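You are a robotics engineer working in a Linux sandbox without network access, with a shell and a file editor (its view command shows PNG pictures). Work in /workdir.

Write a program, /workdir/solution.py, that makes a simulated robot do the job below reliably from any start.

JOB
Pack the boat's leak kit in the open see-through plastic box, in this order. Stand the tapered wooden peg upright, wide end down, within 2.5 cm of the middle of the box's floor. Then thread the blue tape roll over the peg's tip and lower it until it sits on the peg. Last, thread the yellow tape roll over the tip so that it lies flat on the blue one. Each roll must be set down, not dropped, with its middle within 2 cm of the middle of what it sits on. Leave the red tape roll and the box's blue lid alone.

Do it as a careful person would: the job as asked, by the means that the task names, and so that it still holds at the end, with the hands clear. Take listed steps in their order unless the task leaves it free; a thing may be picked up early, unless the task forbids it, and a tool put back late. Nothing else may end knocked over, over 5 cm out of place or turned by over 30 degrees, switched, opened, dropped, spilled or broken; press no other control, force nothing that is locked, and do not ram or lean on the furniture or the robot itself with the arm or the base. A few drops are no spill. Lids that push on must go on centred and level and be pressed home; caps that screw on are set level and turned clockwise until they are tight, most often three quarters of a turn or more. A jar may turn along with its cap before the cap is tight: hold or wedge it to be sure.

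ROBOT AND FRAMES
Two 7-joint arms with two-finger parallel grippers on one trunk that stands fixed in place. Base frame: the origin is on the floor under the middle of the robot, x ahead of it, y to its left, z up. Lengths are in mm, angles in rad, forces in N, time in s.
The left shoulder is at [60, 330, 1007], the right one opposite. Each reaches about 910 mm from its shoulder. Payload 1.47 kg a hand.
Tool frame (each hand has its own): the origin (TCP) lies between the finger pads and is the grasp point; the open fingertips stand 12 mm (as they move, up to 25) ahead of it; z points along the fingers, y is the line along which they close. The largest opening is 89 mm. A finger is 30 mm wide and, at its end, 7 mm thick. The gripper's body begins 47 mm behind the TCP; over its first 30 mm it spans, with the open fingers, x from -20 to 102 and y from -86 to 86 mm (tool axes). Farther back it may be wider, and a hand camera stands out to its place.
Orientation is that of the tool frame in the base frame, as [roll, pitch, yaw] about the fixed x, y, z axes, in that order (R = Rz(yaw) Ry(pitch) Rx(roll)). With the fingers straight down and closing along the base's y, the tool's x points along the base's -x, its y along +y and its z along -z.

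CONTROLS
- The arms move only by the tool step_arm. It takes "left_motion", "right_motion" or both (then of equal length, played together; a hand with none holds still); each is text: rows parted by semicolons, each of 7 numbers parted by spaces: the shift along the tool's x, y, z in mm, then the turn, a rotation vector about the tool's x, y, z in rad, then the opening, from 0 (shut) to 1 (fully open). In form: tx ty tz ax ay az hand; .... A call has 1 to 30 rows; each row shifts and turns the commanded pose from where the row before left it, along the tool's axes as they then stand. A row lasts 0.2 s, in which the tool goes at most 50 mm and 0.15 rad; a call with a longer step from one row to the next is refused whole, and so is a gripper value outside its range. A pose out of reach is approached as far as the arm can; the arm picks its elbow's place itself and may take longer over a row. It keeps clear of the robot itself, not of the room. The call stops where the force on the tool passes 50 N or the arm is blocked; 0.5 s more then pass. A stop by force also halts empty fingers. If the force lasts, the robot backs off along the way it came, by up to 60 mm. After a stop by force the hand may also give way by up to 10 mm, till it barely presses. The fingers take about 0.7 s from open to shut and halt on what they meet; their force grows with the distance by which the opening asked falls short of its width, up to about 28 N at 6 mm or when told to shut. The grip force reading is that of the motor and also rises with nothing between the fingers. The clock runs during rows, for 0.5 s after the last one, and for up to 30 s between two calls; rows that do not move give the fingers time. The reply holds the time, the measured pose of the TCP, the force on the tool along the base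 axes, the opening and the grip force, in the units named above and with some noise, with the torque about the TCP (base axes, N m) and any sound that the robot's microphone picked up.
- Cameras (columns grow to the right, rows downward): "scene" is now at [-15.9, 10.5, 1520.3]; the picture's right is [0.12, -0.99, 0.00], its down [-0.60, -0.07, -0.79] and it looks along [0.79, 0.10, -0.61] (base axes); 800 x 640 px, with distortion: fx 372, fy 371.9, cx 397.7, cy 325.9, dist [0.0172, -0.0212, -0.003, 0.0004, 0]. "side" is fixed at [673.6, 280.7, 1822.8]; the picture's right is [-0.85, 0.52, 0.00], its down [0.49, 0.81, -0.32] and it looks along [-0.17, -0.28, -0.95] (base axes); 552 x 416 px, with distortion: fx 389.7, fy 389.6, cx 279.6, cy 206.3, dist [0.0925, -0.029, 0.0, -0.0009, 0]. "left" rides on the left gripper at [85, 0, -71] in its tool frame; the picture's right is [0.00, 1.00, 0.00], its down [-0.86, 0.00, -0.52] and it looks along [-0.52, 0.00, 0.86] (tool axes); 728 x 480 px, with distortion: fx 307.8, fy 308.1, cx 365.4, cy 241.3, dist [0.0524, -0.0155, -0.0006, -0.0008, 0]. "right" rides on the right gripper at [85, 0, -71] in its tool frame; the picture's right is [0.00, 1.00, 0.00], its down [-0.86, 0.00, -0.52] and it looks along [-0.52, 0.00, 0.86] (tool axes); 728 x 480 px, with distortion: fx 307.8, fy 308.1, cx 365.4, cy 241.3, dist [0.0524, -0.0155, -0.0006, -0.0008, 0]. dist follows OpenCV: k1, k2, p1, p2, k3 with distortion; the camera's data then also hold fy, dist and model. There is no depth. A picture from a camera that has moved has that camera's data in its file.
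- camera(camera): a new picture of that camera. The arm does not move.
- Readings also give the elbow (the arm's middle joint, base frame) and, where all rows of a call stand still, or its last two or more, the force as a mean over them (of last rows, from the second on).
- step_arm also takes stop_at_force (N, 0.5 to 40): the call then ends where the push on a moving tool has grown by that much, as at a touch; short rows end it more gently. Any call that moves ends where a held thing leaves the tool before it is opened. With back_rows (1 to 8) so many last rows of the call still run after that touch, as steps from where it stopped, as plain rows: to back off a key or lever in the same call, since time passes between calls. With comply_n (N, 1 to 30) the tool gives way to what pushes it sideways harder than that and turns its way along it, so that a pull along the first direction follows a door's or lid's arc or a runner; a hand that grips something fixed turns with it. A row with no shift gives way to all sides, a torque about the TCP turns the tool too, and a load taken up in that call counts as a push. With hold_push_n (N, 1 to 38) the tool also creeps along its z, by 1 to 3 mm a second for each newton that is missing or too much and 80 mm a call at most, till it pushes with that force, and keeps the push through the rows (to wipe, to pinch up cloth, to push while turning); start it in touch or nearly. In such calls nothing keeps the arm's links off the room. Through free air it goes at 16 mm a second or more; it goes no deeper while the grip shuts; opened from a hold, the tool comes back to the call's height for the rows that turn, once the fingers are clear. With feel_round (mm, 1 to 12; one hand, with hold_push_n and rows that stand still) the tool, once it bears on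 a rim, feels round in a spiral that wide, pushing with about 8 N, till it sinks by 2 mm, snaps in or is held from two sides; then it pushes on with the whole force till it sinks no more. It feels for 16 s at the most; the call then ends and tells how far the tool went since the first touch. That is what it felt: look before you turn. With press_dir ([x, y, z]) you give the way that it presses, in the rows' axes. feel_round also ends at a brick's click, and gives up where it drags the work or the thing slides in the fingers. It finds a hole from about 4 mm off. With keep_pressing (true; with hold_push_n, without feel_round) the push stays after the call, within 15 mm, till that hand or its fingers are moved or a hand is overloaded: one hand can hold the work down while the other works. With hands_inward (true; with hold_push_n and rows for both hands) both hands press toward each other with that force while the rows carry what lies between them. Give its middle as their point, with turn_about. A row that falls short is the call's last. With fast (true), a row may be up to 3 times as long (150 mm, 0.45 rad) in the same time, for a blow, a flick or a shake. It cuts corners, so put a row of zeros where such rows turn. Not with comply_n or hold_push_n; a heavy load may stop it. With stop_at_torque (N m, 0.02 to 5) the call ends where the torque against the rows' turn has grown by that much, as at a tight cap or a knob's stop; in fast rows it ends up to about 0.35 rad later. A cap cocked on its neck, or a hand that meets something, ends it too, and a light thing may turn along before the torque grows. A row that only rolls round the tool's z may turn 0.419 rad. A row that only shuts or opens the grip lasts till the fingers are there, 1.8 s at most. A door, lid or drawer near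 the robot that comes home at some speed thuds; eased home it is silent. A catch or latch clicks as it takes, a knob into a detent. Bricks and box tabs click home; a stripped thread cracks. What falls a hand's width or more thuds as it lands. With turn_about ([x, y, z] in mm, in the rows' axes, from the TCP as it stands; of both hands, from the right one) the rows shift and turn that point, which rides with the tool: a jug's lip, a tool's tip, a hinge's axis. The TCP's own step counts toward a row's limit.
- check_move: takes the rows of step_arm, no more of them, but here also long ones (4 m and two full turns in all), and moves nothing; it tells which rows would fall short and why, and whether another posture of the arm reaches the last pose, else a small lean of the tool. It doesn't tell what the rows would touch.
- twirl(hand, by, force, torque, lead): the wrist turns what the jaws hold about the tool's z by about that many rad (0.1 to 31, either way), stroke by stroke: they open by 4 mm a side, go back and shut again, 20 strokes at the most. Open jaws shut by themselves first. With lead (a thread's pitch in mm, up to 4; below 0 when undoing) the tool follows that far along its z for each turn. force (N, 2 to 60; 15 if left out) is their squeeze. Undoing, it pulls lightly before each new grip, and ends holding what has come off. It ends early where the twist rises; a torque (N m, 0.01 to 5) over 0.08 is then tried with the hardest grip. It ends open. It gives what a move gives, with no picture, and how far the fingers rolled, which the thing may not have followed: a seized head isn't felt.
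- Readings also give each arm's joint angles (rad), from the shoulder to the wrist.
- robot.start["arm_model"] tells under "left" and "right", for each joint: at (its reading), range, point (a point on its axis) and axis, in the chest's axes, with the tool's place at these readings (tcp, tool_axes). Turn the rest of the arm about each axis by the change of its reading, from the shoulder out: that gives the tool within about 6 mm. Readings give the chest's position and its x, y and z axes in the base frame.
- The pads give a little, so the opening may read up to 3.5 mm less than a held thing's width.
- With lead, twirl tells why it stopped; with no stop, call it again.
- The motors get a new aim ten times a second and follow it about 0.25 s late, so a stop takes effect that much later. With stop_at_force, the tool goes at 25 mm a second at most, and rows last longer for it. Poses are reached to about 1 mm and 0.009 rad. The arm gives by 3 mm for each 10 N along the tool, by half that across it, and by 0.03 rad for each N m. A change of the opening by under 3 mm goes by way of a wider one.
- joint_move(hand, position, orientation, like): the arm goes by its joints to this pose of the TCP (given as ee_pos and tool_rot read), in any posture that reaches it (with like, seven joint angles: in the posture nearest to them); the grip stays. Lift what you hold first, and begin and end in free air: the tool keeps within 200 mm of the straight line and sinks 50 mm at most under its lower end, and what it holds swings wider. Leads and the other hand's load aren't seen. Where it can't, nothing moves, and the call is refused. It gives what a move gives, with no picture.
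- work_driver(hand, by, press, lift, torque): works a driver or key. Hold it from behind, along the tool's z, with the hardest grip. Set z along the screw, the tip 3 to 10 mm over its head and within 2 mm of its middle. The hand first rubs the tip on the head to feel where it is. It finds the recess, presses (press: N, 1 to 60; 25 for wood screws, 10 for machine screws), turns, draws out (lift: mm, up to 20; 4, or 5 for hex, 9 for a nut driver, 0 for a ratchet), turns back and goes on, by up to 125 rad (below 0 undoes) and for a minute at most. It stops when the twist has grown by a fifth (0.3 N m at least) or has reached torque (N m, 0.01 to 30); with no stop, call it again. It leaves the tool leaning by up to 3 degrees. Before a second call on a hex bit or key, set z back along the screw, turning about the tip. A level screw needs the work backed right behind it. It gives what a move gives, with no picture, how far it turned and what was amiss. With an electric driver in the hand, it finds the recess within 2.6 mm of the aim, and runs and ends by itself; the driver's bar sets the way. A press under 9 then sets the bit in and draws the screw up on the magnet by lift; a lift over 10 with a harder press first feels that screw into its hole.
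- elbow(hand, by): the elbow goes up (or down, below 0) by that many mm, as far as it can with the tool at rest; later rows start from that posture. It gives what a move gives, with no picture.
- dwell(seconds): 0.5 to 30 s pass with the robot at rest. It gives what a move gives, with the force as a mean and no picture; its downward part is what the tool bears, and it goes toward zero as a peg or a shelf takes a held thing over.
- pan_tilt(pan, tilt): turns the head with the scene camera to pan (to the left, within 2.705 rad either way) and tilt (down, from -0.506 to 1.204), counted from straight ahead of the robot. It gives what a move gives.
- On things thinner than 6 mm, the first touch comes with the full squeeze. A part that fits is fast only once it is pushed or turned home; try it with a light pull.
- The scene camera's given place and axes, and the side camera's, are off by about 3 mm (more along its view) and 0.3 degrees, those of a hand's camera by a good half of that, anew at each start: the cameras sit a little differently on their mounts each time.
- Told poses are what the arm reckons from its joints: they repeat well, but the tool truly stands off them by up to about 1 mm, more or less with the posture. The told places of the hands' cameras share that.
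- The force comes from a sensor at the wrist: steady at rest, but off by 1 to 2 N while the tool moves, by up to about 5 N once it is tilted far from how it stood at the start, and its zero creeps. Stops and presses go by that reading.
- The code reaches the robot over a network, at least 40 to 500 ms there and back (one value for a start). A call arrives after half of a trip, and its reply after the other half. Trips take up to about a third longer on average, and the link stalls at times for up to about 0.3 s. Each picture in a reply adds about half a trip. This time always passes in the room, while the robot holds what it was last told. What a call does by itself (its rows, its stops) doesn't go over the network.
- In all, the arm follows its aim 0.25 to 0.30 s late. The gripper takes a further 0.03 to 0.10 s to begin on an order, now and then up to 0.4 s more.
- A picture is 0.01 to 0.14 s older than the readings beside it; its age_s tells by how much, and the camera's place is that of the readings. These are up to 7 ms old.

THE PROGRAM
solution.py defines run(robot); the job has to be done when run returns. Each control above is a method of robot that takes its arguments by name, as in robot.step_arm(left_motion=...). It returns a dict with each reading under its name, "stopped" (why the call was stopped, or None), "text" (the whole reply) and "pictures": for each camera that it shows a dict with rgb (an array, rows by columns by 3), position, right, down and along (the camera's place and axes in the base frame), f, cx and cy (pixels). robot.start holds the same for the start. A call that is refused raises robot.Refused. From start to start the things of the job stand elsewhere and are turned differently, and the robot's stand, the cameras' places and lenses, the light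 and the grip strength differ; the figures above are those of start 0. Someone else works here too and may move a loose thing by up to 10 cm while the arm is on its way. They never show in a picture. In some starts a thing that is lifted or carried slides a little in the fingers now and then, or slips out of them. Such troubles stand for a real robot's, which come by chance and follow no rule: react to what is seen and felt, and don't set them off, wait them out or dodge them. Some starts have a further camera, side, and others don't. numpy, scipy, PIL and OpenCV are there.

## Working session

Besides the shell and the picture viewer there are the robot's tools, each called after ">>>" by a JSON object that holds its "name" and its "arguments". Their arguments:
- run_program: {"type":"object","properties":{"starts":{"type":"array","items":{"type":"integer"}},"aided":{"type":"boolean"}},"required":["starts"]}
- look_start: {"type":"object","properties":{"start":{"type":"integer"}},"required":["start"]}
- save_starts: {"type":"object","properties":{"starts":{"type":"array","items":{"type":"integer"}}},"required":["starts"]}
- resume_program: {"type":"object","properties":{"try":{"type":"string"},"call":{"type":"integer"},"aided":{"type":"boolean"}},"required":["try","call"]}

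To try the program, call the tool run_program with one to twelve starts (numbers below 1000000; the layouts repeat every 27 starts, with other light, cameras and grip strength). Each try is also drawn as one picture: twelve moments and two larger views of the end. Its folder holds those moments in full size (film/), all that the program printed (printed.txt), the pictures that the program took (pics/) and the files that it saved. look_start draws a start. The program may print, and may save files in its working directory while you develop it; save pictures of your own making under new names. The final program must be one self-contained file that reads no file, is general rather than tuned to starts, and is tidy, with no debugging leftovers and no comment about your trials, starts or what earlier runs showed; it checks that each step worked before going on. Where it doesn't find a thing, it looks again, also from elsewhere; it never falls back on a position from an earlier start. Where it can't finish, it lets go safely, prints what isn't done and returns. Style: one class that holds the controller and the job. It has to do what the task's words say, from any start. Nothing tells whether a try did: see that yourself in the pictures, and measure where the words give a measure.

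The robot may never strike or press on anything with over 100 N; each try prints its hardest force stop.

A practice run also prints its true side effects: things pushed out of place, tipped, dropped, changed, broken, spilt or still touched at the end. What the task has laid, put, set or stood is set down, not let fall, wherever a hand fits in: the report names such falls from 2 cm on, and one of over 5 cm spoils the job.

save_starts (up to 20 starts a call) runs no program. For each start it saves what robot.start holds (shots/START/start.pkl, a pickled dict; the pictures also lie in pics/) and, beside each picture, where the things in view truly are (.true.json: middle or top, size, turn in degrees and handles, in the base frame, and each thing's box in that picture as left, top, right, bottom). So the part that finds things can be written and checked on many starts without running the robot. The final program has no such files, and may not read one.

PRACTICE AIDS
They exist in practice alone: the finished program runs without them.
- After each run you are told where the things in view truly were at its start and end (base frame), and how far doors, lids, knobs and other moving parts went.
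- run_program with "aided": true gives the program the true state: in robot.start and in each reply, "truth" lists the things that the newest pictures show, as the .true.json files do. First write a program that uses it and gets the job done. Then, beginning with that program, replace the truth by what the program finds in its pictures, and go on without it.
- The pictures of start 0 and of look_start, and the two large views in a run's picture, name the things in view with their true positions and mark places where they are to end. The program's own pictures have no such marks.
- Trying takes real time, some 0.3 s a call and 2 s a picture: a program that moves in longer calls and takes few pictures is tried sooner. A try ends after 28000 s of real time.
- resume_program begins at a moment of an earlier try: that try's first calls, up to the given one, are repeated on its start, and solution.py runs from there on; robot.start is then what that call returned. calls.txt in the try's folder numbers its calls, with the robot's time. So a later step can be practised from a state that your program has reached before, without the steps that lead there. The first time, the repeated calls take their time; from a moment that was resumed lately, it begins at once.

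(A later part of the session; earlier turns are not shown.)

>>> {"name": "run_program", "arguments": {"starts": [21,6,25,7], "aided": true}}

```text
start 21: the program ran to its end; ended at 377 s after 157 calls; force stops 0; side effects: none; picture: runs/019_start21/film.png
truly, at the start (base frame, mm): softwood bung middle [720.0, 261.0, 947.0], turned 23.0 degrees; blue box top [873.0, -102.0, 914.0], turned -45.0 degrees; insulating tape roll middle [709.0, 53.0, 919.0], turned -67.0 degrees; insulating tape roll middle [636.0, 279.0, 919.0], turned -146.0 degrees; insulating tape roll middle [516.0, 234.0, 919.0], turned -45.0 degrees; lid middle [438.0, 410.0, 915.0], turned -45.0 degrees
truly, at the end (base frame, mm): softwood bung middle [877.0, -99.0, 951.0], turned 97.0 degrees; blue box top [873.0, -102.0, 914.0], turned -45.0 degrees; insulating tape roll middle [877.0, -99.0, 961.0], turned -67.0 degrees; insulating tape roll middle [877.0, -98.0, 979.0], turned -167.0 degrees; lid middle [438.0, 410.0, 915.0], turned -45.0 degrees; flat cheese box middle [587.0, 700.0, 1134.0], turned -40.0 degrees; flat cheese box middle [580.0, 707.0, 1105.0], turned -45.0 degrees; bread bin lid middle [555.0, 711.0, 1066.0], turned -45.0 degrees; insulating tape roll middle [516.0, 234.0, 919.0], turned -45.0 degrees; bread bin middle [565.0, 721.0, 978.0], turned -45.0 degrees; slate board middle [558.0, 714.0, 913.0], turned -45.0 degrees
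truly, parts that move: lower basket key slides from 0 (shut) to 3 (open) mm: -0 at the start, -0 to -0 on the way, -0 at the end; upper basket key slides from 0 (shut) to 3 (open) mm: -0 at the start, -0 to -0 on the way, -0 at the end; air fryer heat dial turns from 0 (shut) to 210 (open) degrees: 140 at the start, 140 to 140 on the way, 140 at the end; upper air fryer drawer slides from 0 (shut) to 220 (open) mm: 0 at the start, 0 to 0 on the way, 0 at the end; lower air fryer drawer slides from 0 (shut) to 220 (open) mm: 0 at the start, 0 to 0 on the way, 0 at the end; dry goods drawer slides from 0 (shut) to 450 (open) mm: 0 at the start, 0 to 0 on the way, 0 at the end
Trying staged [ 60.07 460.15  14.24] [-0.93  0.33 -0.13]
Trying again: staged: the peg lies on its side
Trying again: cannot stage

start 6: the program ran to its end; ended at 371 s after 156 calls; force stops 0; side effects: none; picture: runs/019_start6/film.png
truly, at the start (base frame, mm): softwood bung middle [622.0, 88.0, 947.0], turned -157.0 degrees; blue box top [595.0, -190.0, 914.0], turned -90.0 degrees; insulating tape roll middle [536.0, 179.0, 919.0], turned -84.0 degrees; insulating tape roll middle [809.0, 324.0, 919.0], turned -52.0 degrees; upper basket key middle [686.0, -115.0, 1180.0], slid to -0.0 (shut 0.0, open 3.0); lower basket key middle [686.0, -115.0, 1070.0], slid to -0.0 (shut 0.0, open 3.0); food box middle [595.0, -190.0, 944.0], turned -90.0 degrees; air fryer heat dial middle [674.0, -115.0, 985.0], turned to 140.0 degrees (shut 0.0, open 210.0); upper air fryer drawer middle [760.0, 22.0, 1179.0], slid to 0.0 (shut 0.0, open 220.0); insulating tape roll middle [580.0, 300.0, 919.0], turned -90.0 degrees; lower air fryer drawer middle [760.0, 22.0, 995.0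], slid to 0.0 (shut 0.0, open 220.0); potato middle [813.0, -60.0, 1327.0], turned -60.0 degrees
truly, at the end (base frame, mm): softwood bung middle [593.0, -189.0, 951.0], turned -69.0 degrees; blue box top [595.0, -190.0, 914.0], turned -90.0 degrees; insulating tape roll middle [593.0, -189.0, 961.0], turned -134.0 degrees; insulating tape roll middle [593.0, -188.0, 979.0], turned -158.0 degrees; insulating tape roll middle [580.0, 300.0, 919.0], turned -90.0 degrees; food box middle [595.0, -190.0, 944.0], turned -90.0 degrees; upper basket key middle [686.0, -115.0, 1180.0], slid to -0.0 (shut 0.0, open 3.0); lower basket key middle [686.0, -115.0, 1070.0], slid to -0.0 (shut 0.0, open 3.0); air fryer heat dial middle [674.0, -115.0, 985.0], turned to 140.0 degrees (shut 0.0, open 210.0); lid middle [650.0, 480.0, 915.0], turned -90.0 degrees; microwave door middle [608.0, -544.0, 1222.0], turned to 0.0 degrees (shut 0.0, open 100.0)
truly, parts that move: upper basket key slides from 0 (shut) to 3 (open) mm: -0 at the start, -0 to -0 on the way, -0 at the end; lower basket key slides from 0 (shut) to 3 (open) mm: -0 at the start, -0 to -0 on the way, -0 at the end; air fryer heat dial turns from 0 (shut) to 210 (open) degrees: 140 at the start, 140 to 140 on the way, 140 at the end; upper air fryer drawer slides from 0 (shut) to 220 (open) mm: 0 at the start, 0 to 0 on the way, 0 at the end; lower air fryer drawer slides from 0 (shut) to 220 (open) mm: 0 at the start, 0 to 0 on the way, 0 at the end; microwave door turns from 0 (shut) to 100 (open) degrees: 0 at the start, 0 to 0 on the way, 0 at the end; dry goods drawer slides from 0 (shut) to 450 (open) mm: 0 at the start, 0 to 0 on the way, 0 at the end
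Trying staged [ 60.1  280.84  14.23] [-0.93  0.33 -0.13]
Trying again: staged: the peg lies on its side
Trying staged [ 84.96 399.3   14.43] [-0.9  -0.41 -0.13]
Trying again: the hand has no room to set the peg down

start 25: the program ran to its end; ended at 324 s after 127 calls; force stops 0; side effects: none; picture: runs/019_start25/film.png
truly, at the start (base frame, mm): softwood bung middle [559.0, 139.0, 947.0], turned 92.0 degrees; blue box top [564.0, -216.0, 914.0], turned 92.0 degrees; insulating tape roll middle [552.0, 55.0, 919.0], turned 102.0 degrees; insulating tape roll middle [733.0, 166.0, 919.0], turned 101.0 degrees; upper basket key middle [686.0, -165.0, 1180.0], slid to -0.0 (shut 0.0, open 3.0); food box middle [564.0, -216.0, 944.0], turned 92.0 degrees; lower basket key middle [686.0, -165.0, 1070.0], slid to -0.0 (shut 0.0, open 3.0); insulating tape roll middle [580.0, 250.0, 919.0], turned -90.0 degrees; air fryer heat dial middle [674.0, -165.0, 985.0], turned to 140.0 degrees (shut 0.0, open 210.0); upper air fryer drawer middle [760.0, -28.0, 1179.0], slid to 0.0 (shut 0.0, open 220.0); lower air fryer drawer middle [760.0, -28.0, 995.0], slid to 0.0 (shut 0.0, open 220.0)
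truly, at the end (base frame, mm): softwood bung middle [570.0, -214.0, 951.0], turned 54.0 degrees; blue box top [564.0, -216.0, 914.0], turned 92.0 degrees; insulating tape roll middle [570.0, -215.0, 961.0], turned 133.0 degrees; insulating tape roll middle [571.0, -214.0, 979.0], turned 100.0 degrees; insulating tape roll middle [580.0, 250.0, 919.0], turned -90.0 degrees; microwave door middle [608.0, -594.0, 1222.0], turned to 0.0 degrees (shut 0.0, open 100.0); food box middle [564.0, -216.0, 944.0], turned 92.0 degrees; lid middle [650.0, 430.0, 915.0], turned -90.0 degrees; mug cupboard door middle [544.0, -650.0, 874.0], turned to 0.0 degrees (shut 0.0, open 100.0); upper basket key middle [686.0, -165.0, 1180.0], slid to -0.0 (shut 0.0, open 3.0); lower basket key middle [686.0, -165.0, 1070.0], slid to -0.0 (shut 0.0, open 3.0); air fryer heat dial middle [674.0, -165.0, 985.0], turned to 140.0 degrees (shut 0.0, open 210.0); microwave stop button middle [592.0, -817.0, 1120.0], slid to -0.0 (shut 0.0, open 2.0)
truly, parts that move: upper basket key slides from 0 (shut) to 3 (open) mm: -0 at the start, -0 to -0 on the way, -0 at the end; lower basket key slides from 0 (shut) to 3 (open) mm: -0 at the start, -0 to -0 on the way, -0 at the end; air fryer heat dial turns from 0 (shut) to 210 (open) degrees: 140 at the start, 140 to 140 on the way, 140 at the end; upper air fryer drawer slides from 0 (shut) to 220 (open) mm: 0 at the start, 0 to 0 on the way, 0 at the end; lower air fryer drawer slides from 0 (shut) to 220 (open) mm: 0 at the start, 0 to 0 on the way, 0 at the end; microwave door turns from 0 (shut) to 100 (open) degrees: 0 at the start, 0 to 0 on the way, 0 at the end; mug cupboard door turns from 0 (shut) to 100 (open) degrees: 0 at the start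, 0 to 0 on the way, 0 at the end; microwave stop button slides from 0 (shut) to 2 (open) mm: -0 at the start, -0 to -0 on the way, -0 at the end
Trying staged [ 60.05 300.11  14.21] [-0.93  0.34 -0.13]
Trying again: staged: the peg lies on its side
Trying staged [ 85.83 500.18  14.17] [-0.59 -0.8  -0.13]

start 7: the program ran to its end; ended at 299 s after 129 calls; force stops 0; side effects: none; picture: runs/019_start7/film.png
truly, at the start (base frame, mm): softwood bung middle [636.0, -10.0, 947.0], turned 56.0 degrees; blue box top [630.0, -240.0, 914.0], turned 102.0 degrees; insulating tape roll middle [637.0, 80.0, 919.0], turned 64.0 degrees; insulating tape roll middle [673.0, 159.0, 919.0], turned 9.0 degrees; food box middle [630.0, -240.0, 944.0], turned 102.0 degrees; upper basket key middle [736.0, -165.0, 1180.0], slid to -0.0 (shut 0.0, open 3.0); lower basket key middle [736.0, -165.0, 1070.0], slid to -0.0 (shut 0.0, open 3.0); insulating tape roll middle [630.0, 250.0, 919.0], turned -90.0 degrees; air fryer heat dial middle [724.0, -165.0, 985.0], turned to 140.0 degrees (shut 0.0, open 210.0)
truly, at the end (base frame, mm): softwood bung middle [632.0, -239.0, 951.0], turned 63.0 degrees; blue box top [630.0, -240.0, 914.0], turned 102.0 degrees; insulating tape roll middle [632.0, -239.0, 961.0], turned 13.0 degrees; insulating tape roll middle [631.0, -240.0, 979.0], turned 8.0 degrees; food box middle [630.0, -240.0, 944.0], turned 102.0 degrees; insulating tape roll middle [630.0, 250.0, 919.0], turned -90.0 degrees; upper basket key middle [736.0, -165.0, 1180.0], slid to -0.0 (shut 0.0, open 3.0); lower basket key middle [736.0, -165.0, 1070.0], slid to -0.0 (shut 0.0, open 3.0); air fryer heat dial middle [724.0, -165.0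, 985.0], turned to 140.0 degrees (shut 0.0, open 210.0); lid middle [700.0, 430.0, 915.0], turned -90.0 degrees; microwave door middle [658.0, -594.0, 1222.0], turned to 0.0 degrees (shut 0.0, open 100.0)
truly, parts that move: upper basket key slides from 0 (shut) to 3 (open) mm: -0 at the start, -0 to -0 on the way, -0 at the end; lower basket key slides from 0 (shut) to 3 (open) mm: -0 at the start, -0 to -0 on the way, -0 at the end; air fryer heat dial turns from 0 (shut) to 210 (open) degrees: 140 at the start, 140 to 140 on the way, 140 at the end; microwave door turns from 0 (shut) to 100 (open) degrees: 0 at the start, 0 to 0 on the way, 0 at the end; upper air fryer drawer slides from 0 (shut) to 220 (open) mm: 0 at the start, 0 to 0 on the way, 0 at the end; lower air fryer drawer slides from 0 (shut) to 220 (open) mm: 0 at the start, 0 to 0 on the way, 0 at the end; mug cupboard door turns from 0 (shut) to 100 (open) degrees: 0 at the start, 0 to 0 on the way, 0 at the end; dry goods drawer slides from 0 (shut) to 450 (open) mm: 0 at the start, 0 to 0 on the way, 0 at the end
Trying staged [ 59.96 280.09  14.21] [-0.93  0.33 -0.13]
Trying again: staged: the peg lies on its side
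Trying staged [ 60.54 280.33  14.24] [-0.64  0.76 -0.13]
```

```bash
cd /workdir && cp main.py solution.py && python -m pyflakes solution.py 2>/dev/null; python -c "import solution" && grep -n -i "open(\|truth\|pickle\|import os\|TODO\|debug\|start [0-9]" solution.py; grep -n "print(" solution.py; grep -c "^class " solution.py; md5sum solution.py
```

```text
1263:                    print("Trying again:", trouble)
1269:            print("Stopping:", trouble)
1275:            print("Could not clear the hands:", trouble)
1279:                print("Not done:", STEPS[name])
1
c2875e31e2144fee256367731e13645a  solution.py
```

>>> {"name": "run_program", "arguments": {"starts": [5401,5402,5404,5405,5409,5412,5413,5414,5416,5419,5420,5422]}}

```text
start 5401: the program ran to its end; ended at 196 s after 96 calls; force stops 0; side effects: none; picture: runs/020_start5401/film.png
truly, at the start (base frame, mm): softwood bung middle [691.0, -45.0, 947.0], turned -64.0 degrees; blue box top [695.0, -190.0, 914.0], turned -90.0 degrees; insulating tape roll middle [657.0, 181.0, 919.0], turned 178.0 degrees; insulating tape roll middle [802.0, 261.0, 919.0], turned 28.0 degrees; upper basket key middle [786.0, -115.0, 1180.0], slid to -0.0 (shut 0.0, open 3.0); food box middle [695.0, -190.0, 944.0], turned -90.0 degrees; insulating tape roll middle [680.0, 300.0, 919.0], turned -90.0 degrees; lower basket key middle [786.0, -115.0, 1070.0], slid to -0.0 (shut 0.0, open 3.0)
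truly, at the end (base frame, mm): softwood bung middle [699.0, -188.0, 951.0], turned -153.0 degrees; blue box top [695.0, -190.0, 914.0], turned -90.0 degrees; insulating tape roll middle [699.0, -188.0, 961.0], turned 149.0 degrees; insulating tape roll middle [698.0, -189.0, 979.0], turned 4.0 degrees; insulating tape roll middle [680.0, 300.0, 919.0], turned -90.0 degrees; food box middle [695.0, -190.0, 944.0], turned -90.0 degrees; microwave door middle [708.0, -544.0, 1222.0], turned to 0.0 degrees (shut 0.0, open 100.0); upper basket key middle [786.0, -115.0, 1180.0], slid to -0.0 (shut 0.0, open 3.0); lower basket key middle [786.0, -115.0, 1070.0], slid to -0.0 (shut 0.0, open 3.0)
truly, parts that move: upper basket key slides from 0 (shut) to 3 (open) mm: -0 at the start, -0 to -0 on the way, -0 at the end; lower basket key slides from 0 (shut) to 3 (open) mm: -0 at the start, -0 to -0 on the way, -0 at the end; microwave door turns from 0 (shut) to 100 (open) degrees: 0 at the start, 0 to 0 on the way, 0 at the end; air fryer heat dial turns from 0 (shut) to 210 (open) degrees: 140 at the start, 140 to 140 on the way, 140 at the end; upper air fryer drawer slides from 0 (shut) to 220 (open) mm: 0 at the start, 0 to 0 on the way, 0 at the end; lower air fryer drawer slides from 0 (shut) to 220 (open) mm: 0 at the start, 0 to 0 on the way, 0 at the end; mug cupboard door turns from 0 (shut) to 100 (open) degrees: 0 at the start, 0 to 0 on the way, 0 at the end; dry goods drawer slides from 0 (shut) to 450 (open) mm: 0 at the start, 0 to 0 on the way, 0 at the end
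Trying again: the blue is not between the fingers

start 5402: the program ran to its end; ended at 150 s after 65 calls; force stops 0; side effects: none; picture: runs/020_start5402/film.png
truly, at the start (base frame, mm): softwood bung middle [564.0, -58.0, 947.0], turned 1.0 degrees; blue box top [595.0, -190.0, 914.0], turned -90.0 degrees; insulating tape roll middle [548.0, 156.0, 919.0], turned 16.0 degrees; insulating tape roll middle [679.0, 252.0, 919.0], turned -151.0 degrees; upper basket key middle [686.0, -115.0, 1180.0], slid to -0.0 (shut 0.0, open 3.0); food box middle [595.0, -190.0, 944.0], turned -90.0 degrees; lower basket key middle [686.0, -115.0, 1070.0], slid to -0.0 (shut 0.0, open 3.0); air fryer heat dial middle [674.0, -115.0, 985.0], turned to 140.0 degrees (shut 0.0, open 210.0); insulating tape roll middle [580.0, 300.0, 919.0], turned -90.0 degrees; upper air fryer drawer middle [760.0, 22.0, 1179.0], slid to 0.0 (shut 0.0, open 220.0); lower air fryer drawer middle [760.0, 22.0, 995.0], slid to 0.0 (shut 0.0, open 220.0)
truly, at the end (base frame, mm): softwood bung middle [598.0, -188.0, 951.0], turned -90.0 degrees; blue box top [595.0, -190.0, 914.0], turned -90.0 degrees; insulating tape roll middle [598.0, -188.0, 961.0], turned -31.0 degrees; insulating tape roll middle [598.0, -187.0, 979.0], turned -180.0 degrees; insulating tape roll middle [580.0, 300.0, 919.0], turned -90.0 degrees; food box middle [595.0, -190.0, 944.0], turned -90.0 degrees; upper basket key middle [686.0, -115.0, 1180.0], slid to -0.0 (shut 0.0, open 3.0); lower basket key middle [686.0, -115.0, 1070.0], slid to -0.0 (shut 0.0, open 3.0); air fryer heat dial middle [674.0, -115.0, 985.0], turned to 140.0 degrees (shut 0.0, open 210.0); lid middle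 [650.0, 480.0, 915.0], turned -90.0 degrees; microwave door middle [608.0, -544.0, 1222.0], turned to 0.0 degrees (shut 0.0, open 100.0)
truly, parts that move: upper basket key slides from 0 (shut) to 3 (open) mm: -0 at the start, -0 to -0 on the way, -0 at the end; lower basket key slides from 0 (shut) to 3 (open) mm: -0 at the start, -0 to -0 on the way, -0 at the end; air fryer heat dial turns from 0 (shut) to 210 (open) degrees: 140 at the start, 140 to 140 on the way, 140 at the end; upper air fryer drawer slides from 0 (shut) to 220 (open) mm: 0 at the start, 0 to 0 on the way, 0 at the end; lower air fryer drawer slides from 0 (shut) to 220 (open) mm: 0 at the start, 0 to 0 on the way, 0 at the end; microwave door turns from 0 (shut) to 100 (open) degrees: 0 at the start, 0 to 0 on the way, 0 at the end; dry goods drawer slides from 0 (shut) to 450 (open) mm: 0 at the start, 0 to 0 on the way, 0 at the end

start 5404: the program ran to its end; ended at 173 s after 84 calls; force stops 0; side effects: none; picture: runs/020_start5404/film.png
truly, at the start (base frame, mm): softwood bung middle [676.0, 15.0, 947.0], turned -64.0 degrees; blue box top [695.0, -140.0, 914.0], turned -90.0 degrees; insulating tape roll middle [652.0, 202.0, 919.0], turned 36.0 degrees; insulating tape roll middle [898.0, 357.0, 919.0], turned -29.0 degrees; insulating tape roll middle [680.0, 350.0, 919.0], turned -90.0 degrees; food box middle [695.0, -140.0, 944.0], turned -90.0 degrees; lower basket key middle [786.0, -65.0, 1070.0], slid to -0.0 (shut 0.0, open 3.0)
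truly, at the end (base frame, mm): softwood bung middle [696.0, -141.0, 951.0], turned -44.0 degrees; blue box top [695.0, -140.0, 914.0], turned -90.0 degrees; insulating tape roll middle [696.0, -141.0, 960.0], turned 6.0 degrees; insulating tape roll middle [697.0, -140.0, 978.0], turned -53.0 degrees; insulating tape roll middle [680.0, 350.0, 919.0], turned -90.0 degrees; food box middle [695.0, -140.0, 944.0], turned -90.0 degrees; microwave door middle [708.0, -494.0, 1222.0], turned to 0.0 degrees (shut 0.0, open 100.0)
truly, parts that move: lower basket key slides from 0 (shut) to 3 (open) mm: -0 at the start, -0 to -0 on the way, -0 at the end; microwave door turns from 0 (shut) to 100 (open) degrees: 0 at the start, 0 to 0 on the way, 0 at the end; upper basket key slides from 0 (shut) to 3 (open) mm: -0 at the start, -0 to -0 on the way, -0 at the end; air fryer heat dial turns from 0 (shut) to 210 (open) degrees: 140 at the start, 140 to 140 on the way, 140 at the end; upper air fryer drawer slides from 0 (shut) to 220 (open) mm: 0 at the start, 0 to 0 on the way, 0 at the end; lower air fryer drawer slides from 0 (shut) to 220 (open) mm: 0 at the start, 0 to 0 on the way, 0 at the end; mug cupboard door turns from 0 (shut) to 100 (open) degrees: 0 at the start, 0 to 0 on the way, 0 at the end; dry goods drawer slides from 0 (shut) to 450 (open) mm: 0 at the start, 0 to 0 on the way, 0 at the end

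start 5405: the program ran to its end; ended at 182 s after 83 calls; force stops 0; side effects: none; picture: runs/020_start5405/film.png
truly, at the start (base frame, mm): softwood bung middle [701.0, 92.0, 947.0], turned -154.0 degrees; blue box top [644.0, -89.0, 914.0], turned -89.0 degrees; insulating tape roll middle [619.0, 186.0, 919.0], turned 64.0 degrees; insulating tape roll middle [807.0, 274.0, 919.0], turned 153.0 degrees; food box middle [644.0, -89.0, 944.0], turned -89.0 degrees; upper basket key middle [736.0, -115.0, 1180.0], slid to -0.0 (shut 0.0, open 3.0); lower basket key middle [736.0, -115.0, 1070.0], slid to -0.0 (shut 0.0, open 3.0); air fryer heat dial middle [724.0, -115.0, 985.0], turned to 140.0 degrees (shut 0.0, open 210.0); insulating tape roll middle [630.0, 300.0, 919.0], turned -90.0 degrees; upper air fryer drawer middle [810.0, 22.0, 1179.0], slid to 0.0 (shut 0.0, open 220.0)
truly, at the end (base frame, mm): softwood bung middle [648.0, -88.0, 951.0], turned -144.0 degrees; blue box top [644.0, -89.0, 914.0], turned -89.0 degrees; insulating tape roll middle [648.0, -88.0, 961.0], turned 44.0 degrees; insulating tape roll middle [648.0, -89.0, 979.0], turned 110.0 degrees; insulating tape roll middle [630.0, 300.0, 919.0], turned -90.0 degrees; food box middle [644.0, -89.0, 944.0], turned -89.0 degrees; microwave door middle [658.0, -544.0, 1222.0], turned to 0.0 degrees (shut 0.0, open 100.0); upper basket key middle [736.0, -115.0, 1180.0], slid to -0.0 (shut 0.0, open 3.0); lower basket key middle [736.0, -115.0, 1070.0], slid to -0.0 (shut 0.0, open 3.0); air fryer heat dial middle [724.0, -115.0, 985.0], turned to 140.0 degrees (shut 0.0, open 210.0); lid middle [700.0, 480.0, 915.0], turned -90.0 degrees
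truly, parts that move: upper basket key slides from 0 (shut) to 3 (open) mm: -0 at the start, -0 to -0 on the way, -0 at the end; lower basket key slides from 0 (shut) to 3 (open) mm: -0 at the start, -0 to -0 on the way, -0 at the end; air fryer heat dial turns from 0 (shut) to 210 (open) degrees: 140 at the start, 140 to 140 on the way, 140 at the end; upper air fryer drawer slides from 0 (shut) to 220 (open) mm: 0 at the start, 0 to 0 on the way, 0 at the end; microwave door turns from 0 (shut) to 100 (open) degrees: 0 at the start, 0 to 0 on the way, 0 at the end; lower air fryer drawer slides from 0 (shut) to 220 (open) mm: 0 at the start, 0 to 0 on the way, 0 at the end; dry goods drawer slides from 0 (shut) to 450 (open) mm: 0 at the start, 0 to 0 on the way, 0 at the end

start 5409: the program ran to its end; ended at 175 s after 87 calls; force stops 0; side effects: none; picture: runs/020_start5409/film.png
truly, at the start (base frame, mm): softwood bung middle [633.0, 167.0, 947.0], turned -107.0 degrees; blue box top [695.0, -190.0, 914.0], turned -90.0 degrees; insulating tape roll middle [640.0, 80.0, 919.0], turned 98.0 degrees; insulating tape roll middle [790.0, 258.0, 919.0], turned -96.0 degrees; insulating tape roll middle [680.0, 300.0, 919.0], turned -90.0 degrees; upper basket key middle [786.0, -115.0, 1180.0], slid to -0.0 (shut 0.0, open 3.0); lower basket key middle [786.0, -115.0, 1070.0], slid to -0.0 (shut 0.0, open 3.0); food box middle [695.0, -190.0, 944.0], turned -90.0 degrees
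truly, at the end (base frame, mm): softwood bung middle [696.0, -189.0, 951.0], turned -126.0 degrees; blue box top [695.0, -190.0, 914.0], turned -90.0 degrees; insulating tape roll middle [696.0, -189.0, 961.0], turned 58.0 degrees; insulating tape roll middle [697.0, -188.0, 979.0], turned -146.0 degrees; insulating tape roll middle [680.0, 300.0, 919.0], turned -90.0 degrees; food box middle [695.0, -190.0, 944.0], turned -90.0 degrees; microwave door middle [708.0, -544.0, 1222.0], turned to 0.0 degrees (shut 0.0, open 100.0); upper basket key middle [786.0, -115.0, 1180.0], slid to -0.0 (shut 0.0, open 3.0); lower basket key middle [786.0, -115.0, 1070.0], slid to -0.0 (shut 0.0, open 3.0)
truly, parts that move: upper basket key slides from 0 (shut) to 3 (open) mm: -0 at the start, -0 to -0 on the way, -0 at the end; lower basket key slides from 0 (shut) to 3 (open) mm: -0 at the start, -0 to -0 on the way, -0 at the end; microwave door turns from 0 (shut) to 100 (open) degrees: 0 at the start, 0 to 0 on the way, 0 at the end; air fryer heat dial turns from 0 (shut) to 210 (open) degrees: 140 at the start, 140 to 140 on the way, 140 at the end; upper air fryer drawer slides from 0 (shut) to 220 (open) mm: 0 at the start, 0 to 0 on the way, 0 at the end; lower air fryer drawer slides from 0 (shut) to 220 (open) mm: 0 at the start, 0 to 0 on the way, 0 at the end; dry goods drawer slides from 0 (shut) to 450 (open) mm: 0 at the start, 0 to 0 on the way, 0 at the end; mug cupboard door turns from 0 (shut) to 100 (open) degrees: 0 at the start, 0 to 0 on the way, 0 at the end

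start 5412: the program ran to its end; ended at 185 s after 89 calls; force stops 0; side effects: none; picture: runs/020_start5412/film.png
truly, at the start (base frame, mm): softwood bung middle [571.0, -89.0, 947.0], turned 77.0 degrees; blue box top [595.0, -240.0, 914.0], turned -90.0 degrees; insulating tape roll middle [691.0, 267.0, 919.0], turned 155.0 degrees; insulating tape roll middle [802.0, 181.0, 919.0], turned -68.0 degrees; upper basket key middle [686.0, -165.0, 1180.0], slid to -0.0 (shut 0.0, open 3.0); lower basket key middle [686.0, -165.0, 1070.0], slid to -0.0 (shut 0.0, open 3.0); insulating tape roll middle [580.0, 250.0, 919.0], turned -90.0 degrees; food box middle [595.0, -240.0, 944.0], turned -90.0 degrees; air fryer heat dial middle [674.0, -165.0, 985.0], turned to 140.0 degrees (shut 0.0, open 210.0); upper air fryer drawer middle [760.0, -28.0, 1179.0], slid to 0.0 (shut 0.0, open 220.0)
truly, at the end (base frame, mm): softwood bung middle [594.0, -237.0, 951.0], turned 127.0 degrees; blue box top [595.0, -240.0, 914.0], turned -90.0 degrees; insulating tape roll middle [594.0, -237.0, 961.0], turned 114.0 degrees; insulating tape roll middle [593.0, -237.0, 979.0], turned -111.0 degrees; insulating tape roll middle [580.0, 250.0, 919.0], turned -90.0 degrees; food box middle [595.0, -240.0, 944.0], turned -90.0 degrees; upper basket key middle [686.0, -165.0, 1180.0], slid to -0.0 (shut 0.0, open 3.0); lower basket key middle [686.0, -165.0, 1070.0], slid to -0.0 (shut 0.0, open 3.0); air fryer heat dial middle [674.0, -165.0, 985.0], turned to 140.0 degrees (shut 0.0, open 210.0); lid middle [650.0, 430.0, 915.0], turned -90.0 degrees; microwave door middle [608.0, -594.0, 1222.0], turned to 0.0 degrees (shut 0.0, open 100.0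)
truly, parts that move: upper basket key slides from 0 (shut) to 3 (open) mm: -0 at the start, -0 to -0 on the way, -0 at the end; lower basket key slides from 0 (shut) to 3 (open) mm: -0 at the start, -0 to -0 on the way, -0 at the end; air fryer heat dial turns from 0 (shut) to 210 (open) degrees: 140 at the start, 140 to 140 on the way, 140 at the end; upper air fryer drawer slides from 0 (shut) to 220 (open) mm: 0 at the start, 0 to 0 on the way, 0 at the end; microwave door turns from 0 (shut) to 100 (open) degrees: 0 at the start, 0 to 0 on the way, 0 at the end; lower air fryer drawer slides from 0 (shut) to 220 (open) mm: 0 at the start, 0 to 0 on the way, 0 at the end; dry goods drawer slides from 0 (shut) to 450 (open) mm: 0 at the start, 0 to 0 on the way, 0 at the end

start 5413: the program ran to its end; ended at 183 s after 87 calls; force stops 0; side effects: none; picture: runs/020_start5413/film.png
truly, at the start (base frame, mm): softwood bung middle [602.0, 11.0, 947.0], turned -99.0 degrees; blue box top [645.0, -140.0, 914.0], turned -90.0 degrees; insulating tape roll middle [681.0, 149.0, 919.0], turned 96.0 degrees; insulating tape roll middle [756.0, 233.0, 919.0], turned 133.0 degrees; upper basket key middle [736.0, -65.0, 1180.0], slid to -0.0 (shut 0.0, open 3.0); food box middle [645.0, -140.0, 944.0], turned -90.0 degrees; lower basket key middle [736.0, -65.0, 1070.0], slid to -0.0 (shut 0.0, open 3.0); air fryer heat dial middle [724.0, -65.0, 985.0], turned to 140.0 degrees (shut 0.0, open 210.0); insulating tape roll middle [630.0, 350.0, 919.0], turned -90.0 degrees
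truly, at the end (base frame, mm): softwood bung middle [647.0, -138.0, 951.0], turned -91.0 degrees; blue box top [645.0, -140.0, 914.0], turned -90.0 degrees; insulating tape roll middle [647.0, -138.0, 961.0], turned 107.0 degrees; insulating tape roll middle [647.0, -139.0, 979.0], turned 145.0 degrees; insulating tape roll middle [630.0, 350.0, 919.0], turned -90.0 degrees; food box middle [645.0, -140.0, 944.0], turned -90.0 degrees; upper basket key middle [736.0, -65.0, 1180.0], slid to -0.0 (shut 0.0, open 3.0); microwave door middle [658.0, -494.0, 1222.0], turned to 0.0 degrees (shut 0.0, open 100.0); lower basket key middle [736.0, -65.0, 1070.0], slid to -0.0 (shut 0.0, open 3.0); air fryer heat dial middle [724.0, -65.0, 985.0], turned to 140.0 degrees (shut 0.0, open 210.0); lid middle [700.0, 530.0, 915.0], turned -90.0 degrees
truly, parts that move: upper basket key slides from 0 (shut) to 3 (open) mm: -0 at the start, -0 to -0 on the way, -0 at the end; lower basket key slides from 0 (shut) to 3 (open) mm: -0 at the start, -0 to -0 on the way, -0 at the end; air fryer heat dial turns from 0 (shut) to 210 (open) degrees: 140 at the start, 140 to 140 on the way, 140 at the end; microwave door turns from 0 (shut) to 100 (open) degrees: 0 at the start, 0 to 0 on the way, 0 at the end; upper air fryer drawer slides from 0 (shut) to 220 (open) mm: 0 at the start, 0 to 0 on the way, 0 at the end; lower air fryer drawer slides from 0 (shut) to 220 (open) mm: 0 at the start, 0 to 0 on the way, 0 at the end; mug cupboard door turns from 0 (shut) to 100 (open) degrees: 0 at the start, 0 to 0 on the way, 0 at the end; dry goods drawer slides from 0 (shut) to 450 (open) mm: 0 at the start, 0 to 0 on the way, 0 at the end

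start 5414: the program ran to its end; ended at 182 s after 92 calls; force stops 1, the hardest at 50 N; side effects: tape roll was pushed out of place; picture: runs/020_start5414/film.png
truly, at the start (base frame, mm): softwood bung middle [688.0, 15.0, 947.0], turned 128.0 degrees; blue box top [645.0, -140.0, 914.0], turned -90.0 degrees; insulating tape roll middle [722.0, 374.0, 919.0], turned -17.0 degrees; insulating tape roll middle [654.0, 124.0, 919.0], turned -1.0 degrees; insulating tape roll middle [630.0, 350.0, 919.0], turned -90.0 degrees; upper basket key middle [736.0, -65.0, 1180.0], slid to -0.0 (shut 0.0, open 3.0); food box middle [645.0, -140.0, 944.0], turned -90.0 degrees; lower basket key middle [736.0, -65.0, 1070.0], slid to -0.0 (shut 0.0, open 3.0); air fryer heat dial middle [724.0, -65.0, 985.0], turned to 140.0 degrees (shut 0.0, open 210.0)
truly, at the end (base frame, mm): softwood bung middle [645.0, -141.0, 951.0], turned 87.0 degrees; blue box top [645.0, -140.0, 914.0], turned -90.0 degrees; insulating tape roll middle [645.0, -141.0, 961.0], turned -65.0 degrees; insulating tape roll middle [645.0, -140.0, 979.0], turned 73.0 degrees; food box middle [645.0, -140.0, 944.0], turned -90.0 degrees; microwave door middle [658.0, -494.0, 1222.0], turned to 0.0 degrees (shut 0.0, open 100.0); insulating tape roll middle [586.0, 72.0, 919.0], turned 132.0 degrees; upper basket key middle [736.0, -65.0, 1180.0], slid to -0.0 (shut 0.0, open 3.0); lower basket key middle [736.0, -65.0, 1070.0], slid to -0.0 (shut 0.0, open 3.0); air fryer heat dial middle [724.0, -65.0, 985.0], turned to 140.0 degrees (shut 0.0, open 210.0); lid middle [700.0, 530.0, 915.0], turned -90.0 degrees; mug cupboard door middle [594.0, -550.0, 874.0],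 turned to 0.0 degrees (shut 0.0, open 100.0)
truly, parts that move: upper basket key slides from 0 (shut) to 3 (open) mm: -0 at the start, -0 to -0 on the way, -0 at the end; lower basket key slides from 0 (shut) to 3 (open) mm: -0 at the start, -0 to -0 on the way, -0 at the end; air fryer heat dial turns from 0 (shut) to 210 (open) degrees: 140 at the start, 140 to 140 on the way, 140 at the end; microwave door turns from 0 (shut) to 100 (open) degrees: 0 at the start, 0 to 0 on the way, 0 at the end; mug cupboard door turns from 0 (shut) to 100 (open) degrees: 0 at the start, 0 to 0 on the way, 0 at the end; upper air fryer drawer slides from 0 (shut) to 220 (open) mm: 0 at the start, 0 to 0 on the way, 0 at the end; lower air fryer drawer slides from 0 (shut) to 220 (open) mm: 0 at the start, 0 to 0 on the way, 0 at the end; dry goods drawer slides from 0 (shut) to 450 (open) mm: 0 at the start, 0 to 0 on the way, 0 at the end
Trying again: the left arm did not get there (None)

start 5416: the program ran to its end; ended at 184 s after 83 calls; force stops 0; side effects: none; picture: runs/020_start5416/film.png
truly, at the start (base frame, mm): softwood bung middle [606.0, 84.0, 947.0], turned 3.0 degrees; blue box top [645.0, -140.0, 914.0], turned -90.0 degrees; insulating tape roll middle [727.0, 262.0, 919.0], turned 112.0 degrees; insulating tape roll middle [597.0, 247.0, 919.0], turned -153.0 degrees; upper basket key middle [736.0, -65.0, 1180.0], slid to -0.0 (shut 0.0, open 3.0); lower basket key middle [736.0, -65.0, 1070.0], slid to -0.0 (shut 0.0, open 3.0); food box middle [645.0, -140.0, 944.0], turned -90.0 degrees; insulating tape roll middle [630.0, 350.0, 919.0], turned -90.0 degrees; air fryer heat dial middle [724.0, -65.0, 985.0],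 turned to 140.0 degrees (shut 0.0, open 210.0); upper air fryer drawer middle [810.0, 72.0, 1179.0], slid to 0.0 (shut 0.0, open 220.0)
truly, at the end (base frame, mm): softwood bung middle [645.0, -142.0, 951.0], turned -36.0 degrees; blue box top [645.0, -140.0, 914.0], turned -90.0 degrees; insulating tape roll middle [645.0, -142.0, 961.0], turned 46.0 degrees; insulating tape roll middle [645.0, -142.0, 979.0], turned 157.0 degrees; insulating tape roll middle [630.0, 350.0, 919.0], turned -90.0 degrees; food box middle [645.0, -140.0, 944.0], turned -90.0 degrees; upper basket key middle [736.0, -65.0, 1180.0], slid to -0.0 (shut 0.0, open 3.0); microwave door middle [658.0, -494.0, 1222.0], turned to 0.0 degrees (shut 0.0, open 100.0); lower basket key middle [736.0, -65.0, 1070.0], slid to -0.0 (shut 0.0, open 3.0); air fryer heat dial middle [724.0, -65.0, 985.0], turned to 140.0 degrees (shut 0.0, open 210.0); lid middle [700.0, 530.0, 915.0], turned -90.0 degrees
truly, parts that move: upper basket key slides from 0 (shut) to 3 (open) mm: -0 at the start, -0 to -0 on the way, -0 at the end; lower basket key slides from 0 (shut) to 3 (open) mm: -0 at the start, -0 to -0 on the way, -0 at the end; air fryer heat dial turns from 0 (shut) to 210 (open) degrees: 140 at the start, 140 to 140 on the way, 140 at the end; upper air fryer drawer slides from 0 (shut) to 220 (open) mm: 0 at the start, 0 to 0 on the way, 0 at the end; microwave door turns from 0 (shut) to 100 (open) degrees: 0 at the start, 0 to 0 on the way, 0 at the end; lower air fryer drawer slides from 0 (shut) to 220 (open) mm: 0 at the start, 0 to 0 on the way, 0 at the end; mug cupboard door turns from 0 (shut) to 100 (open) degrees: 0 at the start, 0 to 0 on the way, 0 at the end; dry goods drawer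 slides from 0 (shut) to 450 (open) mm: 0 at the start, 0 to 0 on the way, 0 at the end

start 5419: the program ran to its end; ended at 138 s after 71 calls; force stops 0; side effects: none; picture: runs/020_start5419/film.png
truly, at the start (base frame, mm): softwood bung middle [707.0, 90.0, 947.0], turned -30.0 degrees; blue box top [692.0, -101.0, 914.0], turned -76.0 degrees; insulating tape roll middle [648.0, 162.0, 919.0], turned 169.0 degrees; insulating tape roll middle [687.0, 273.0, 919.0], turned -174.0 degrees; food box middle [692.0, -101.0, 944.0], turned -76.0 degrees; upper basket key middle [786.0, -65.0, 1180.0], slid to -0.0 (shut 0.0, open 3.0); lower basket key middle [786.0, -65.0, 1070.0], slid to -0.0 (shut 0.0, open 3.0); air fryer heat dial middle [774.0, -65.0, 985.0], turned to 140.0 degrees (shut 0.0, open 210.0); insulating tape roll middle [680.0, 350.0, 919.0], turned -90.0 degrees
truly, at the end (base frame, mm): softwood bung middle [691.0, -99.0, 951.0], turned -27.0 degrees; blue box top [692.0, -101.0, 914.0], turned -76.0 degrees; insulating tape roll middle [691.0, -99.0, 961.0], turned 160.0 degrees; insulating tape roll middle [692.0, -99.0, 979.0], turned 167.0 degrees; insulating tape roll middle [680.0, 350.0, 919.0], turned -90.0 degrees; food box middle [692.0, -101.0, 944.0], turned -76.0 degrees
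truly, parts that move: upper basket key slides from 0 (shut) to 3 (open) mm: -0 at the start, -0 to -0 on the way, -0 at the end; lower basket key slides from 0 (shut) to 3 (open) mm: -0 at the start, -0 to -0 on the way, -0 at the end; air fryer heat dial turns from 0 (shut) to 210 (open) degrees: 140 at the start, 140 to 140 on the way, 140 at the end; microwave door turns from 0 (shut) to 100 (open) degrees: 0 at the start, 0 to 0 on the way, 0 at the end; upper air fryer drawer slides from 0 (shut) to 220 (open) mm: 0 at the start, 0 to 0 on the way, 0 at the end; lower air fryer drawer slides from 0 (shut) to 220 (open) mm: 0 at the start, 0 to 0 on the way, 0 at the end; dry goods drawer slides from 0 (shut) to 450 (open) mm: 0 at the start, 0 to 0 on the way, 0 at the end

start 5420: the program ran to its end; ended at 190 s after 89 calls; force stops 0; side effects: none; picture: runs/020_start5420/film.png
truly, at the start (base frame, mm): softwood bung middle [637.0, 89.0, 947.0], turned -122.0 degrees; blue box top [595.0, -240.0, 914.0], turned -90.0 degrees; insulating tape roll middle [548.0, 116.0, 919.0], turned -39.0 degrees; insulating tape roll middle [731.0, 135.0, 919.0], turned 24.0 degrees; lower basket key middle [686.0, -165.0, 1070.0], slid to -0.0 (shut 0.0, open 3.0); food box middle [595.0, -240.0, 944.0], turned -90.0 degrees; air fryer heat dial middle [674.0, -165.0, 985.0], turned to 140.0 degrees (shut 0.0, open 210.0); upper air fryer drawer middle [760.0, -28.0, 1179.0], slid to 0.0 (shut 0.0, open 220.0); insulating tape roll middle [580.0, 250.0, 919.0], turned -90.0 degrees
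truly, at the end (base frame, mm): softwood bung middle [598.0, -239.0, 951.0], turned -159.0 degrees; blue box top [595.0, -240.0, 914.0], turned -90.0 degrees; insulating tape roll middle [598.0, -239.0, 961.0], turned -90.0 degrees; insulating tape roll middle [599.0, -239.0, 979.0], turned 22.0 degrees; food box middle [595.0, -240.0, 944.0], turned -90.0 degrees; insulating tape roll middle [580.0, 250.0, 919.0], turned -90.0 degrees; upper basket key middle [686.0, -165.0, 1180.0], slid to -0.0 (shut 0.0, open 3.0); lower basket key middle [686.0, -165.0, 1070.0], slid to -0.0 (shut 0.0, open 3.0); air fryer heat dial middle [674.0, -165.0, 985.0], turned to 140.0 degrees (shut 0.0, open 210.0); lid middle [650.0, 430.0, 915.0], turned -90.0 degrees; microwave door middle [608.0, -594.0, 1222.0], turned to 0.0 degrees (shut 0.0, open 100.0)
truly, parts that move: lower basket key slides from 0 (shut) to 3 (open) mm: -0 at the start, -0 to -0 on the way, -0 at the end; air fryer heat dial turns from 0 (shut) to 210 (open) degrees: 140 at the start, 140 to 140 on the way, 140 at the end; upper air fryer drawer slides from 0 (shut) to 220 (open) mm: 0 at the start, 0 to 0 on the way, 0 at the end; microwave door turns from 0 (shut) to 100 (open) degrees: 0 at the start, 0 to 0 on the way, 0 at the end; upper basket key slides from 0 (shut) to 3 (open) mm: -0 at the start, -0 to -0 on the way, -0 at the end; lower air fryer drawer slides from 0 (shut) to 220 (open) mm: 0 at the start, 0 to 0 on the way, 0 at the end; dry goods drawer slides from 0 (shut) to 450 (open) mm: 0 at the start, 0 to 0 on the way, 0 at the end; mug cupboard door turns from 0 (shut) to 100 (open) degrees: 0 at the start, 0 to 0 on the way, 0 at the end

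start 5422: the program ran to its end; ended at 154 s after 80 calls; force stops 0; side effects: none; picture: runs/020_start5422/film.png
truly, at the start (base frame, mm): softwood bung middle [577.0, -37.0, 947.0], turned 18.0 degrees; blue box top [595.0, -190.0, 914.0], turned -90.0 degrees; insulating tape roll middle [600.0, 105.0, 919.0], turned 41.0 degrees; insulating tape roll middle [654.0, 299.0, 919.0], turned -3.0 degrees; upper basket key middle [686.0, -115.0, 1180.0], slid to -0.0 (shut 0.0, open 3.0); food box middle [595.0, -190.0, 944.0], turned -90.0 degrees; lower basket key middle [686.0, -115.0, 1070.0], slid to -0.0 (shut 0.0, open 3.0); insulating tape roll middle [580.0, 300.0, 919.0], turned -90.0 degrees; air fryer heat dial middle [674.0, -115.0, 985.0], turned to 140.0 degrees (shut 0.0, open 210.0); upper air fryer drawer middle [760.0, 22.0, 1179.0], slid to 0.0 (shut 0.0, open 220.0); lower air fryer drawer middle [760.0, 22.0, 995.0], slid to 0.0 (shut 0.0, open 220.0)
truly, at the end (base frame, mm): softwood bung middle [597.0, -187.0, 951.0], turned 23.0 degrees; blue box top [595.0, -190.0, 914.0], turned -90.0 degrees; insulating tape roll middle [597.0, -187.0, 961.0], turned 24.0 degrees; insulating tape roll middle [597.0, -187.0, 979.0], turned -31.0 degrees; insulating tape roll middle [580.0, 300.0, 919.0], turned -90.0 degrees; food box middle [595.0, -190.0, 944.0], turned -90.0 degrees; upper basket key middle [686.0, -115.0, 1180.0], slid to -0.0 (shut 0.0, open 3.0); lower basket key middle [686.0, -115.0, 1070.0], slid to -0.0 (shut 0.0, open 3.0); air fryer heat dial middle [674.0, -115.0, 985.0], turned to 140.0 degrees (shut 0.0, open 210.0); lid middle [650.0, 480.0, 915.0], turned -90.0 degrees; microwave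 door middle [608.0, -544.0, 1222.0], turned to 0.0 degrees (shut 0.0, open 100.0)
truly, parts that move: upper basket key slides from 0 (shut) to 3 (open) mm: -0 at the start, -0 to -0 on the way, -0 at the end; lower basket key slides from 0 (shut) to 3 (open) mm: -0 at the start, -0 to -0 on the way, -0 at the end; air fryer heat dial turns from 0 (shut) to 210 (open) degrees: 140 at the start, 140 to 140 on the way, 140 at the end; upper air fryer drawer slides from 0 (shut) to 220 (open) mm: 0 at the start, 0 to 0 on the way, 0 at the end; lower air fryer drawer slides from 0 (shut) to 220 (open) mm: 0 at the start, 0 to 0 on the way, 0 at the end; microwave door turns from 0 (shut) to 100 (open) degrees: 0 at the start, 0 to 0 on the way, 0 at the end; dry goods drawer slides from 0 (shut) to 450 (open) mm: 0 at the start, 0 to 0 on the way, 0 at the end
Trying again: the yellow is not between the fingers
```

View /workdir/runs/020_start5414/film.png

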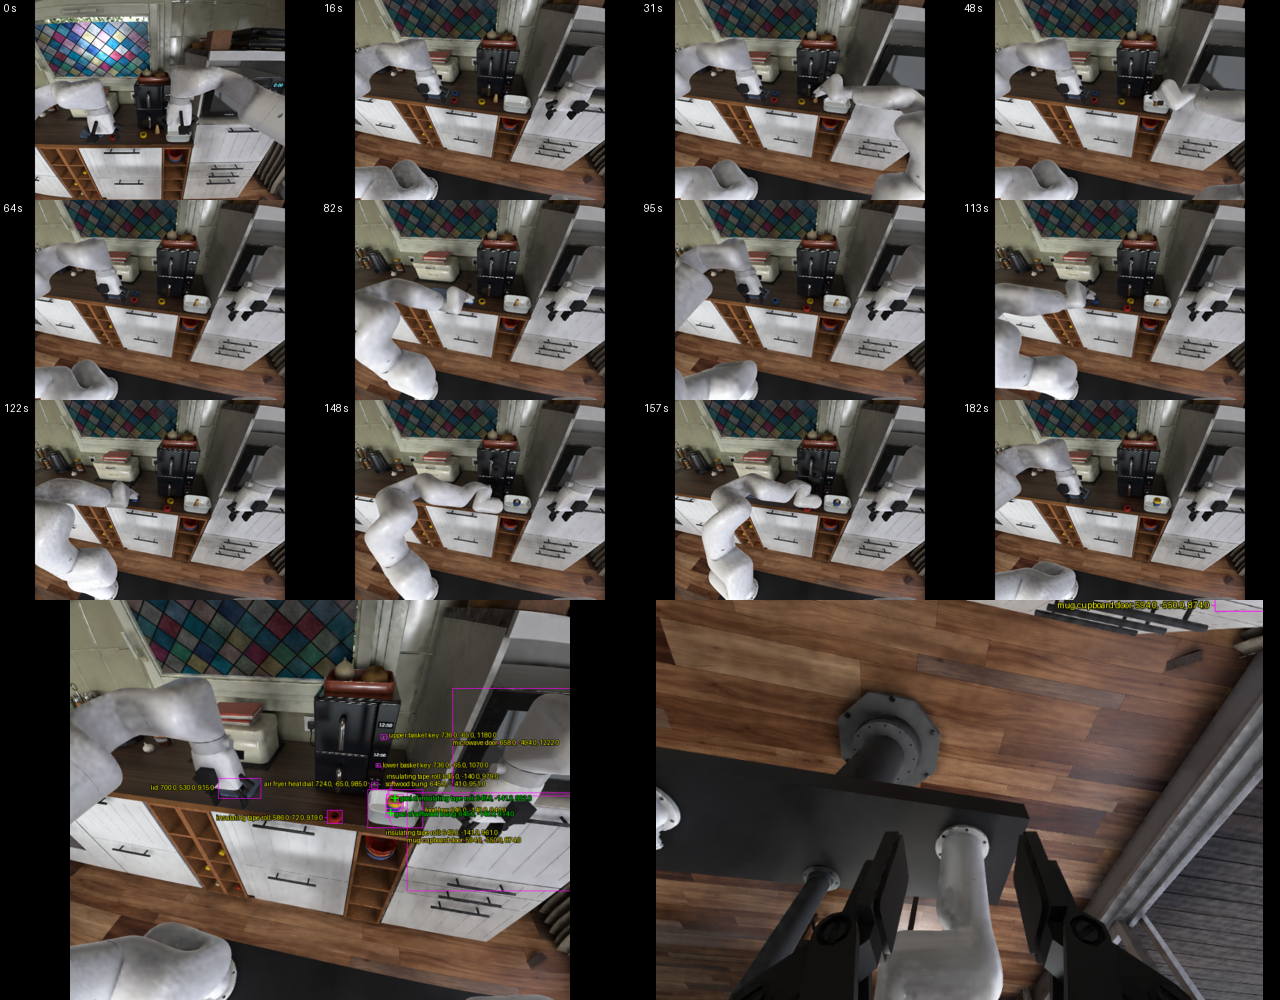

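```bash
cd /workdir/runs/020_start5414 && ls . film pics | tr '\n' ' '; echo; cat printed.txt; cut -c1-130 calls.txt | sed -n 26,62p
```

```text
.: calls.txt film film.png pics printed.txt solution.py  film: 00_0s.png 01_16s.png 02_31s.png 03_48s.png 04_64s.png 05_82s.png 06_95s.png 07_113s.png 08_122s.png 09_148s.png 10_157s.png 11_182s.png  pics: 000_left.json 000_left.png 000_right.json 000_right.png 000_scene.json 000_scene.png 000_side.json 000_side.png 006_scene.json 006_scene.png 008_right.json 008_right.png 011_right.json 011_right.png 015_right.json 015_right.png 018_scene.json 018_scene.png 020_right.json 020_right.png 023_right.json 023_right.png 033_right.json 033_right.png 037_left.json 037_left.png 041_left.json 041_left.png 046_left.json 046_left.png 061_right.json 061_right.png 065_scene.json 065_scene.png 067_left.json 067_left.png 070_left.json 070_left.png 073_left.json 073_left.png 077_scene.json 077_scene.png 080_left.json 080_left.png 082_left.json 082_left.png 090_left.json 090_left.png 093_left.json 093_left.png 096_left.json 096_left.png 100_scene.json 100_scene.png 102_left.json 102_left.png 105_left.json 105_left.png 113_left.json 113_left.png 
Trying again: the left arm did not get there (None)
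26 57.8 s camera
27 64.1 s step_arm
28 67.9 s step_arm
29 68.0 s camera
30 70.5 s step_arm
31 73.8 s step_arm
32 73.8 s camera
33 75.4 s step_arm
34 76.6 s step_arm
35 80.2 s step_arm
36 80.3 s camera
37 81.5 s step_arm
38 82.4 s step_arm
39 84.0 s step_arm
40 85.1 s dwell
41 87.8 s step_arm
42 88.9 s dwell
43 90.3 s step_arm
44 92.3 s step_arm
45 94.7 s step_arm
46 97.7 s step_arm
47 97.8 s camera
48 101.0 s step_arm
49 102.1 s pan_tilt
50 102.2 s camera
51 105.7 s step_arm
52 105.8 s camera
53 112.9 s step_arm
54 112.9 s camera
55 115.2 s step_arm
56 118.4 s step_arm
57 118.5 s camera
58 120.2 s step_arm
59 121.5 s step_arm
60 121.5 s camera
61 128.2 s step_arm
62 128.3 s camera
```

```bash
cd /workdir && cat main.py devtail.py > solution.py; python - <<'E'
import cv2,numpy as np
a=[cv2.resize(cv2.imread(f'/workdir/runs/020_start5414/film/{n}.png')[180:480,100:560],None,fx=1.4,fy=1.4) for n in('05_82s','07_113s')]
cv2.imwrite('/workdir/viz/a.png',np.hstack(a))
E
```

```text
(no output)
```

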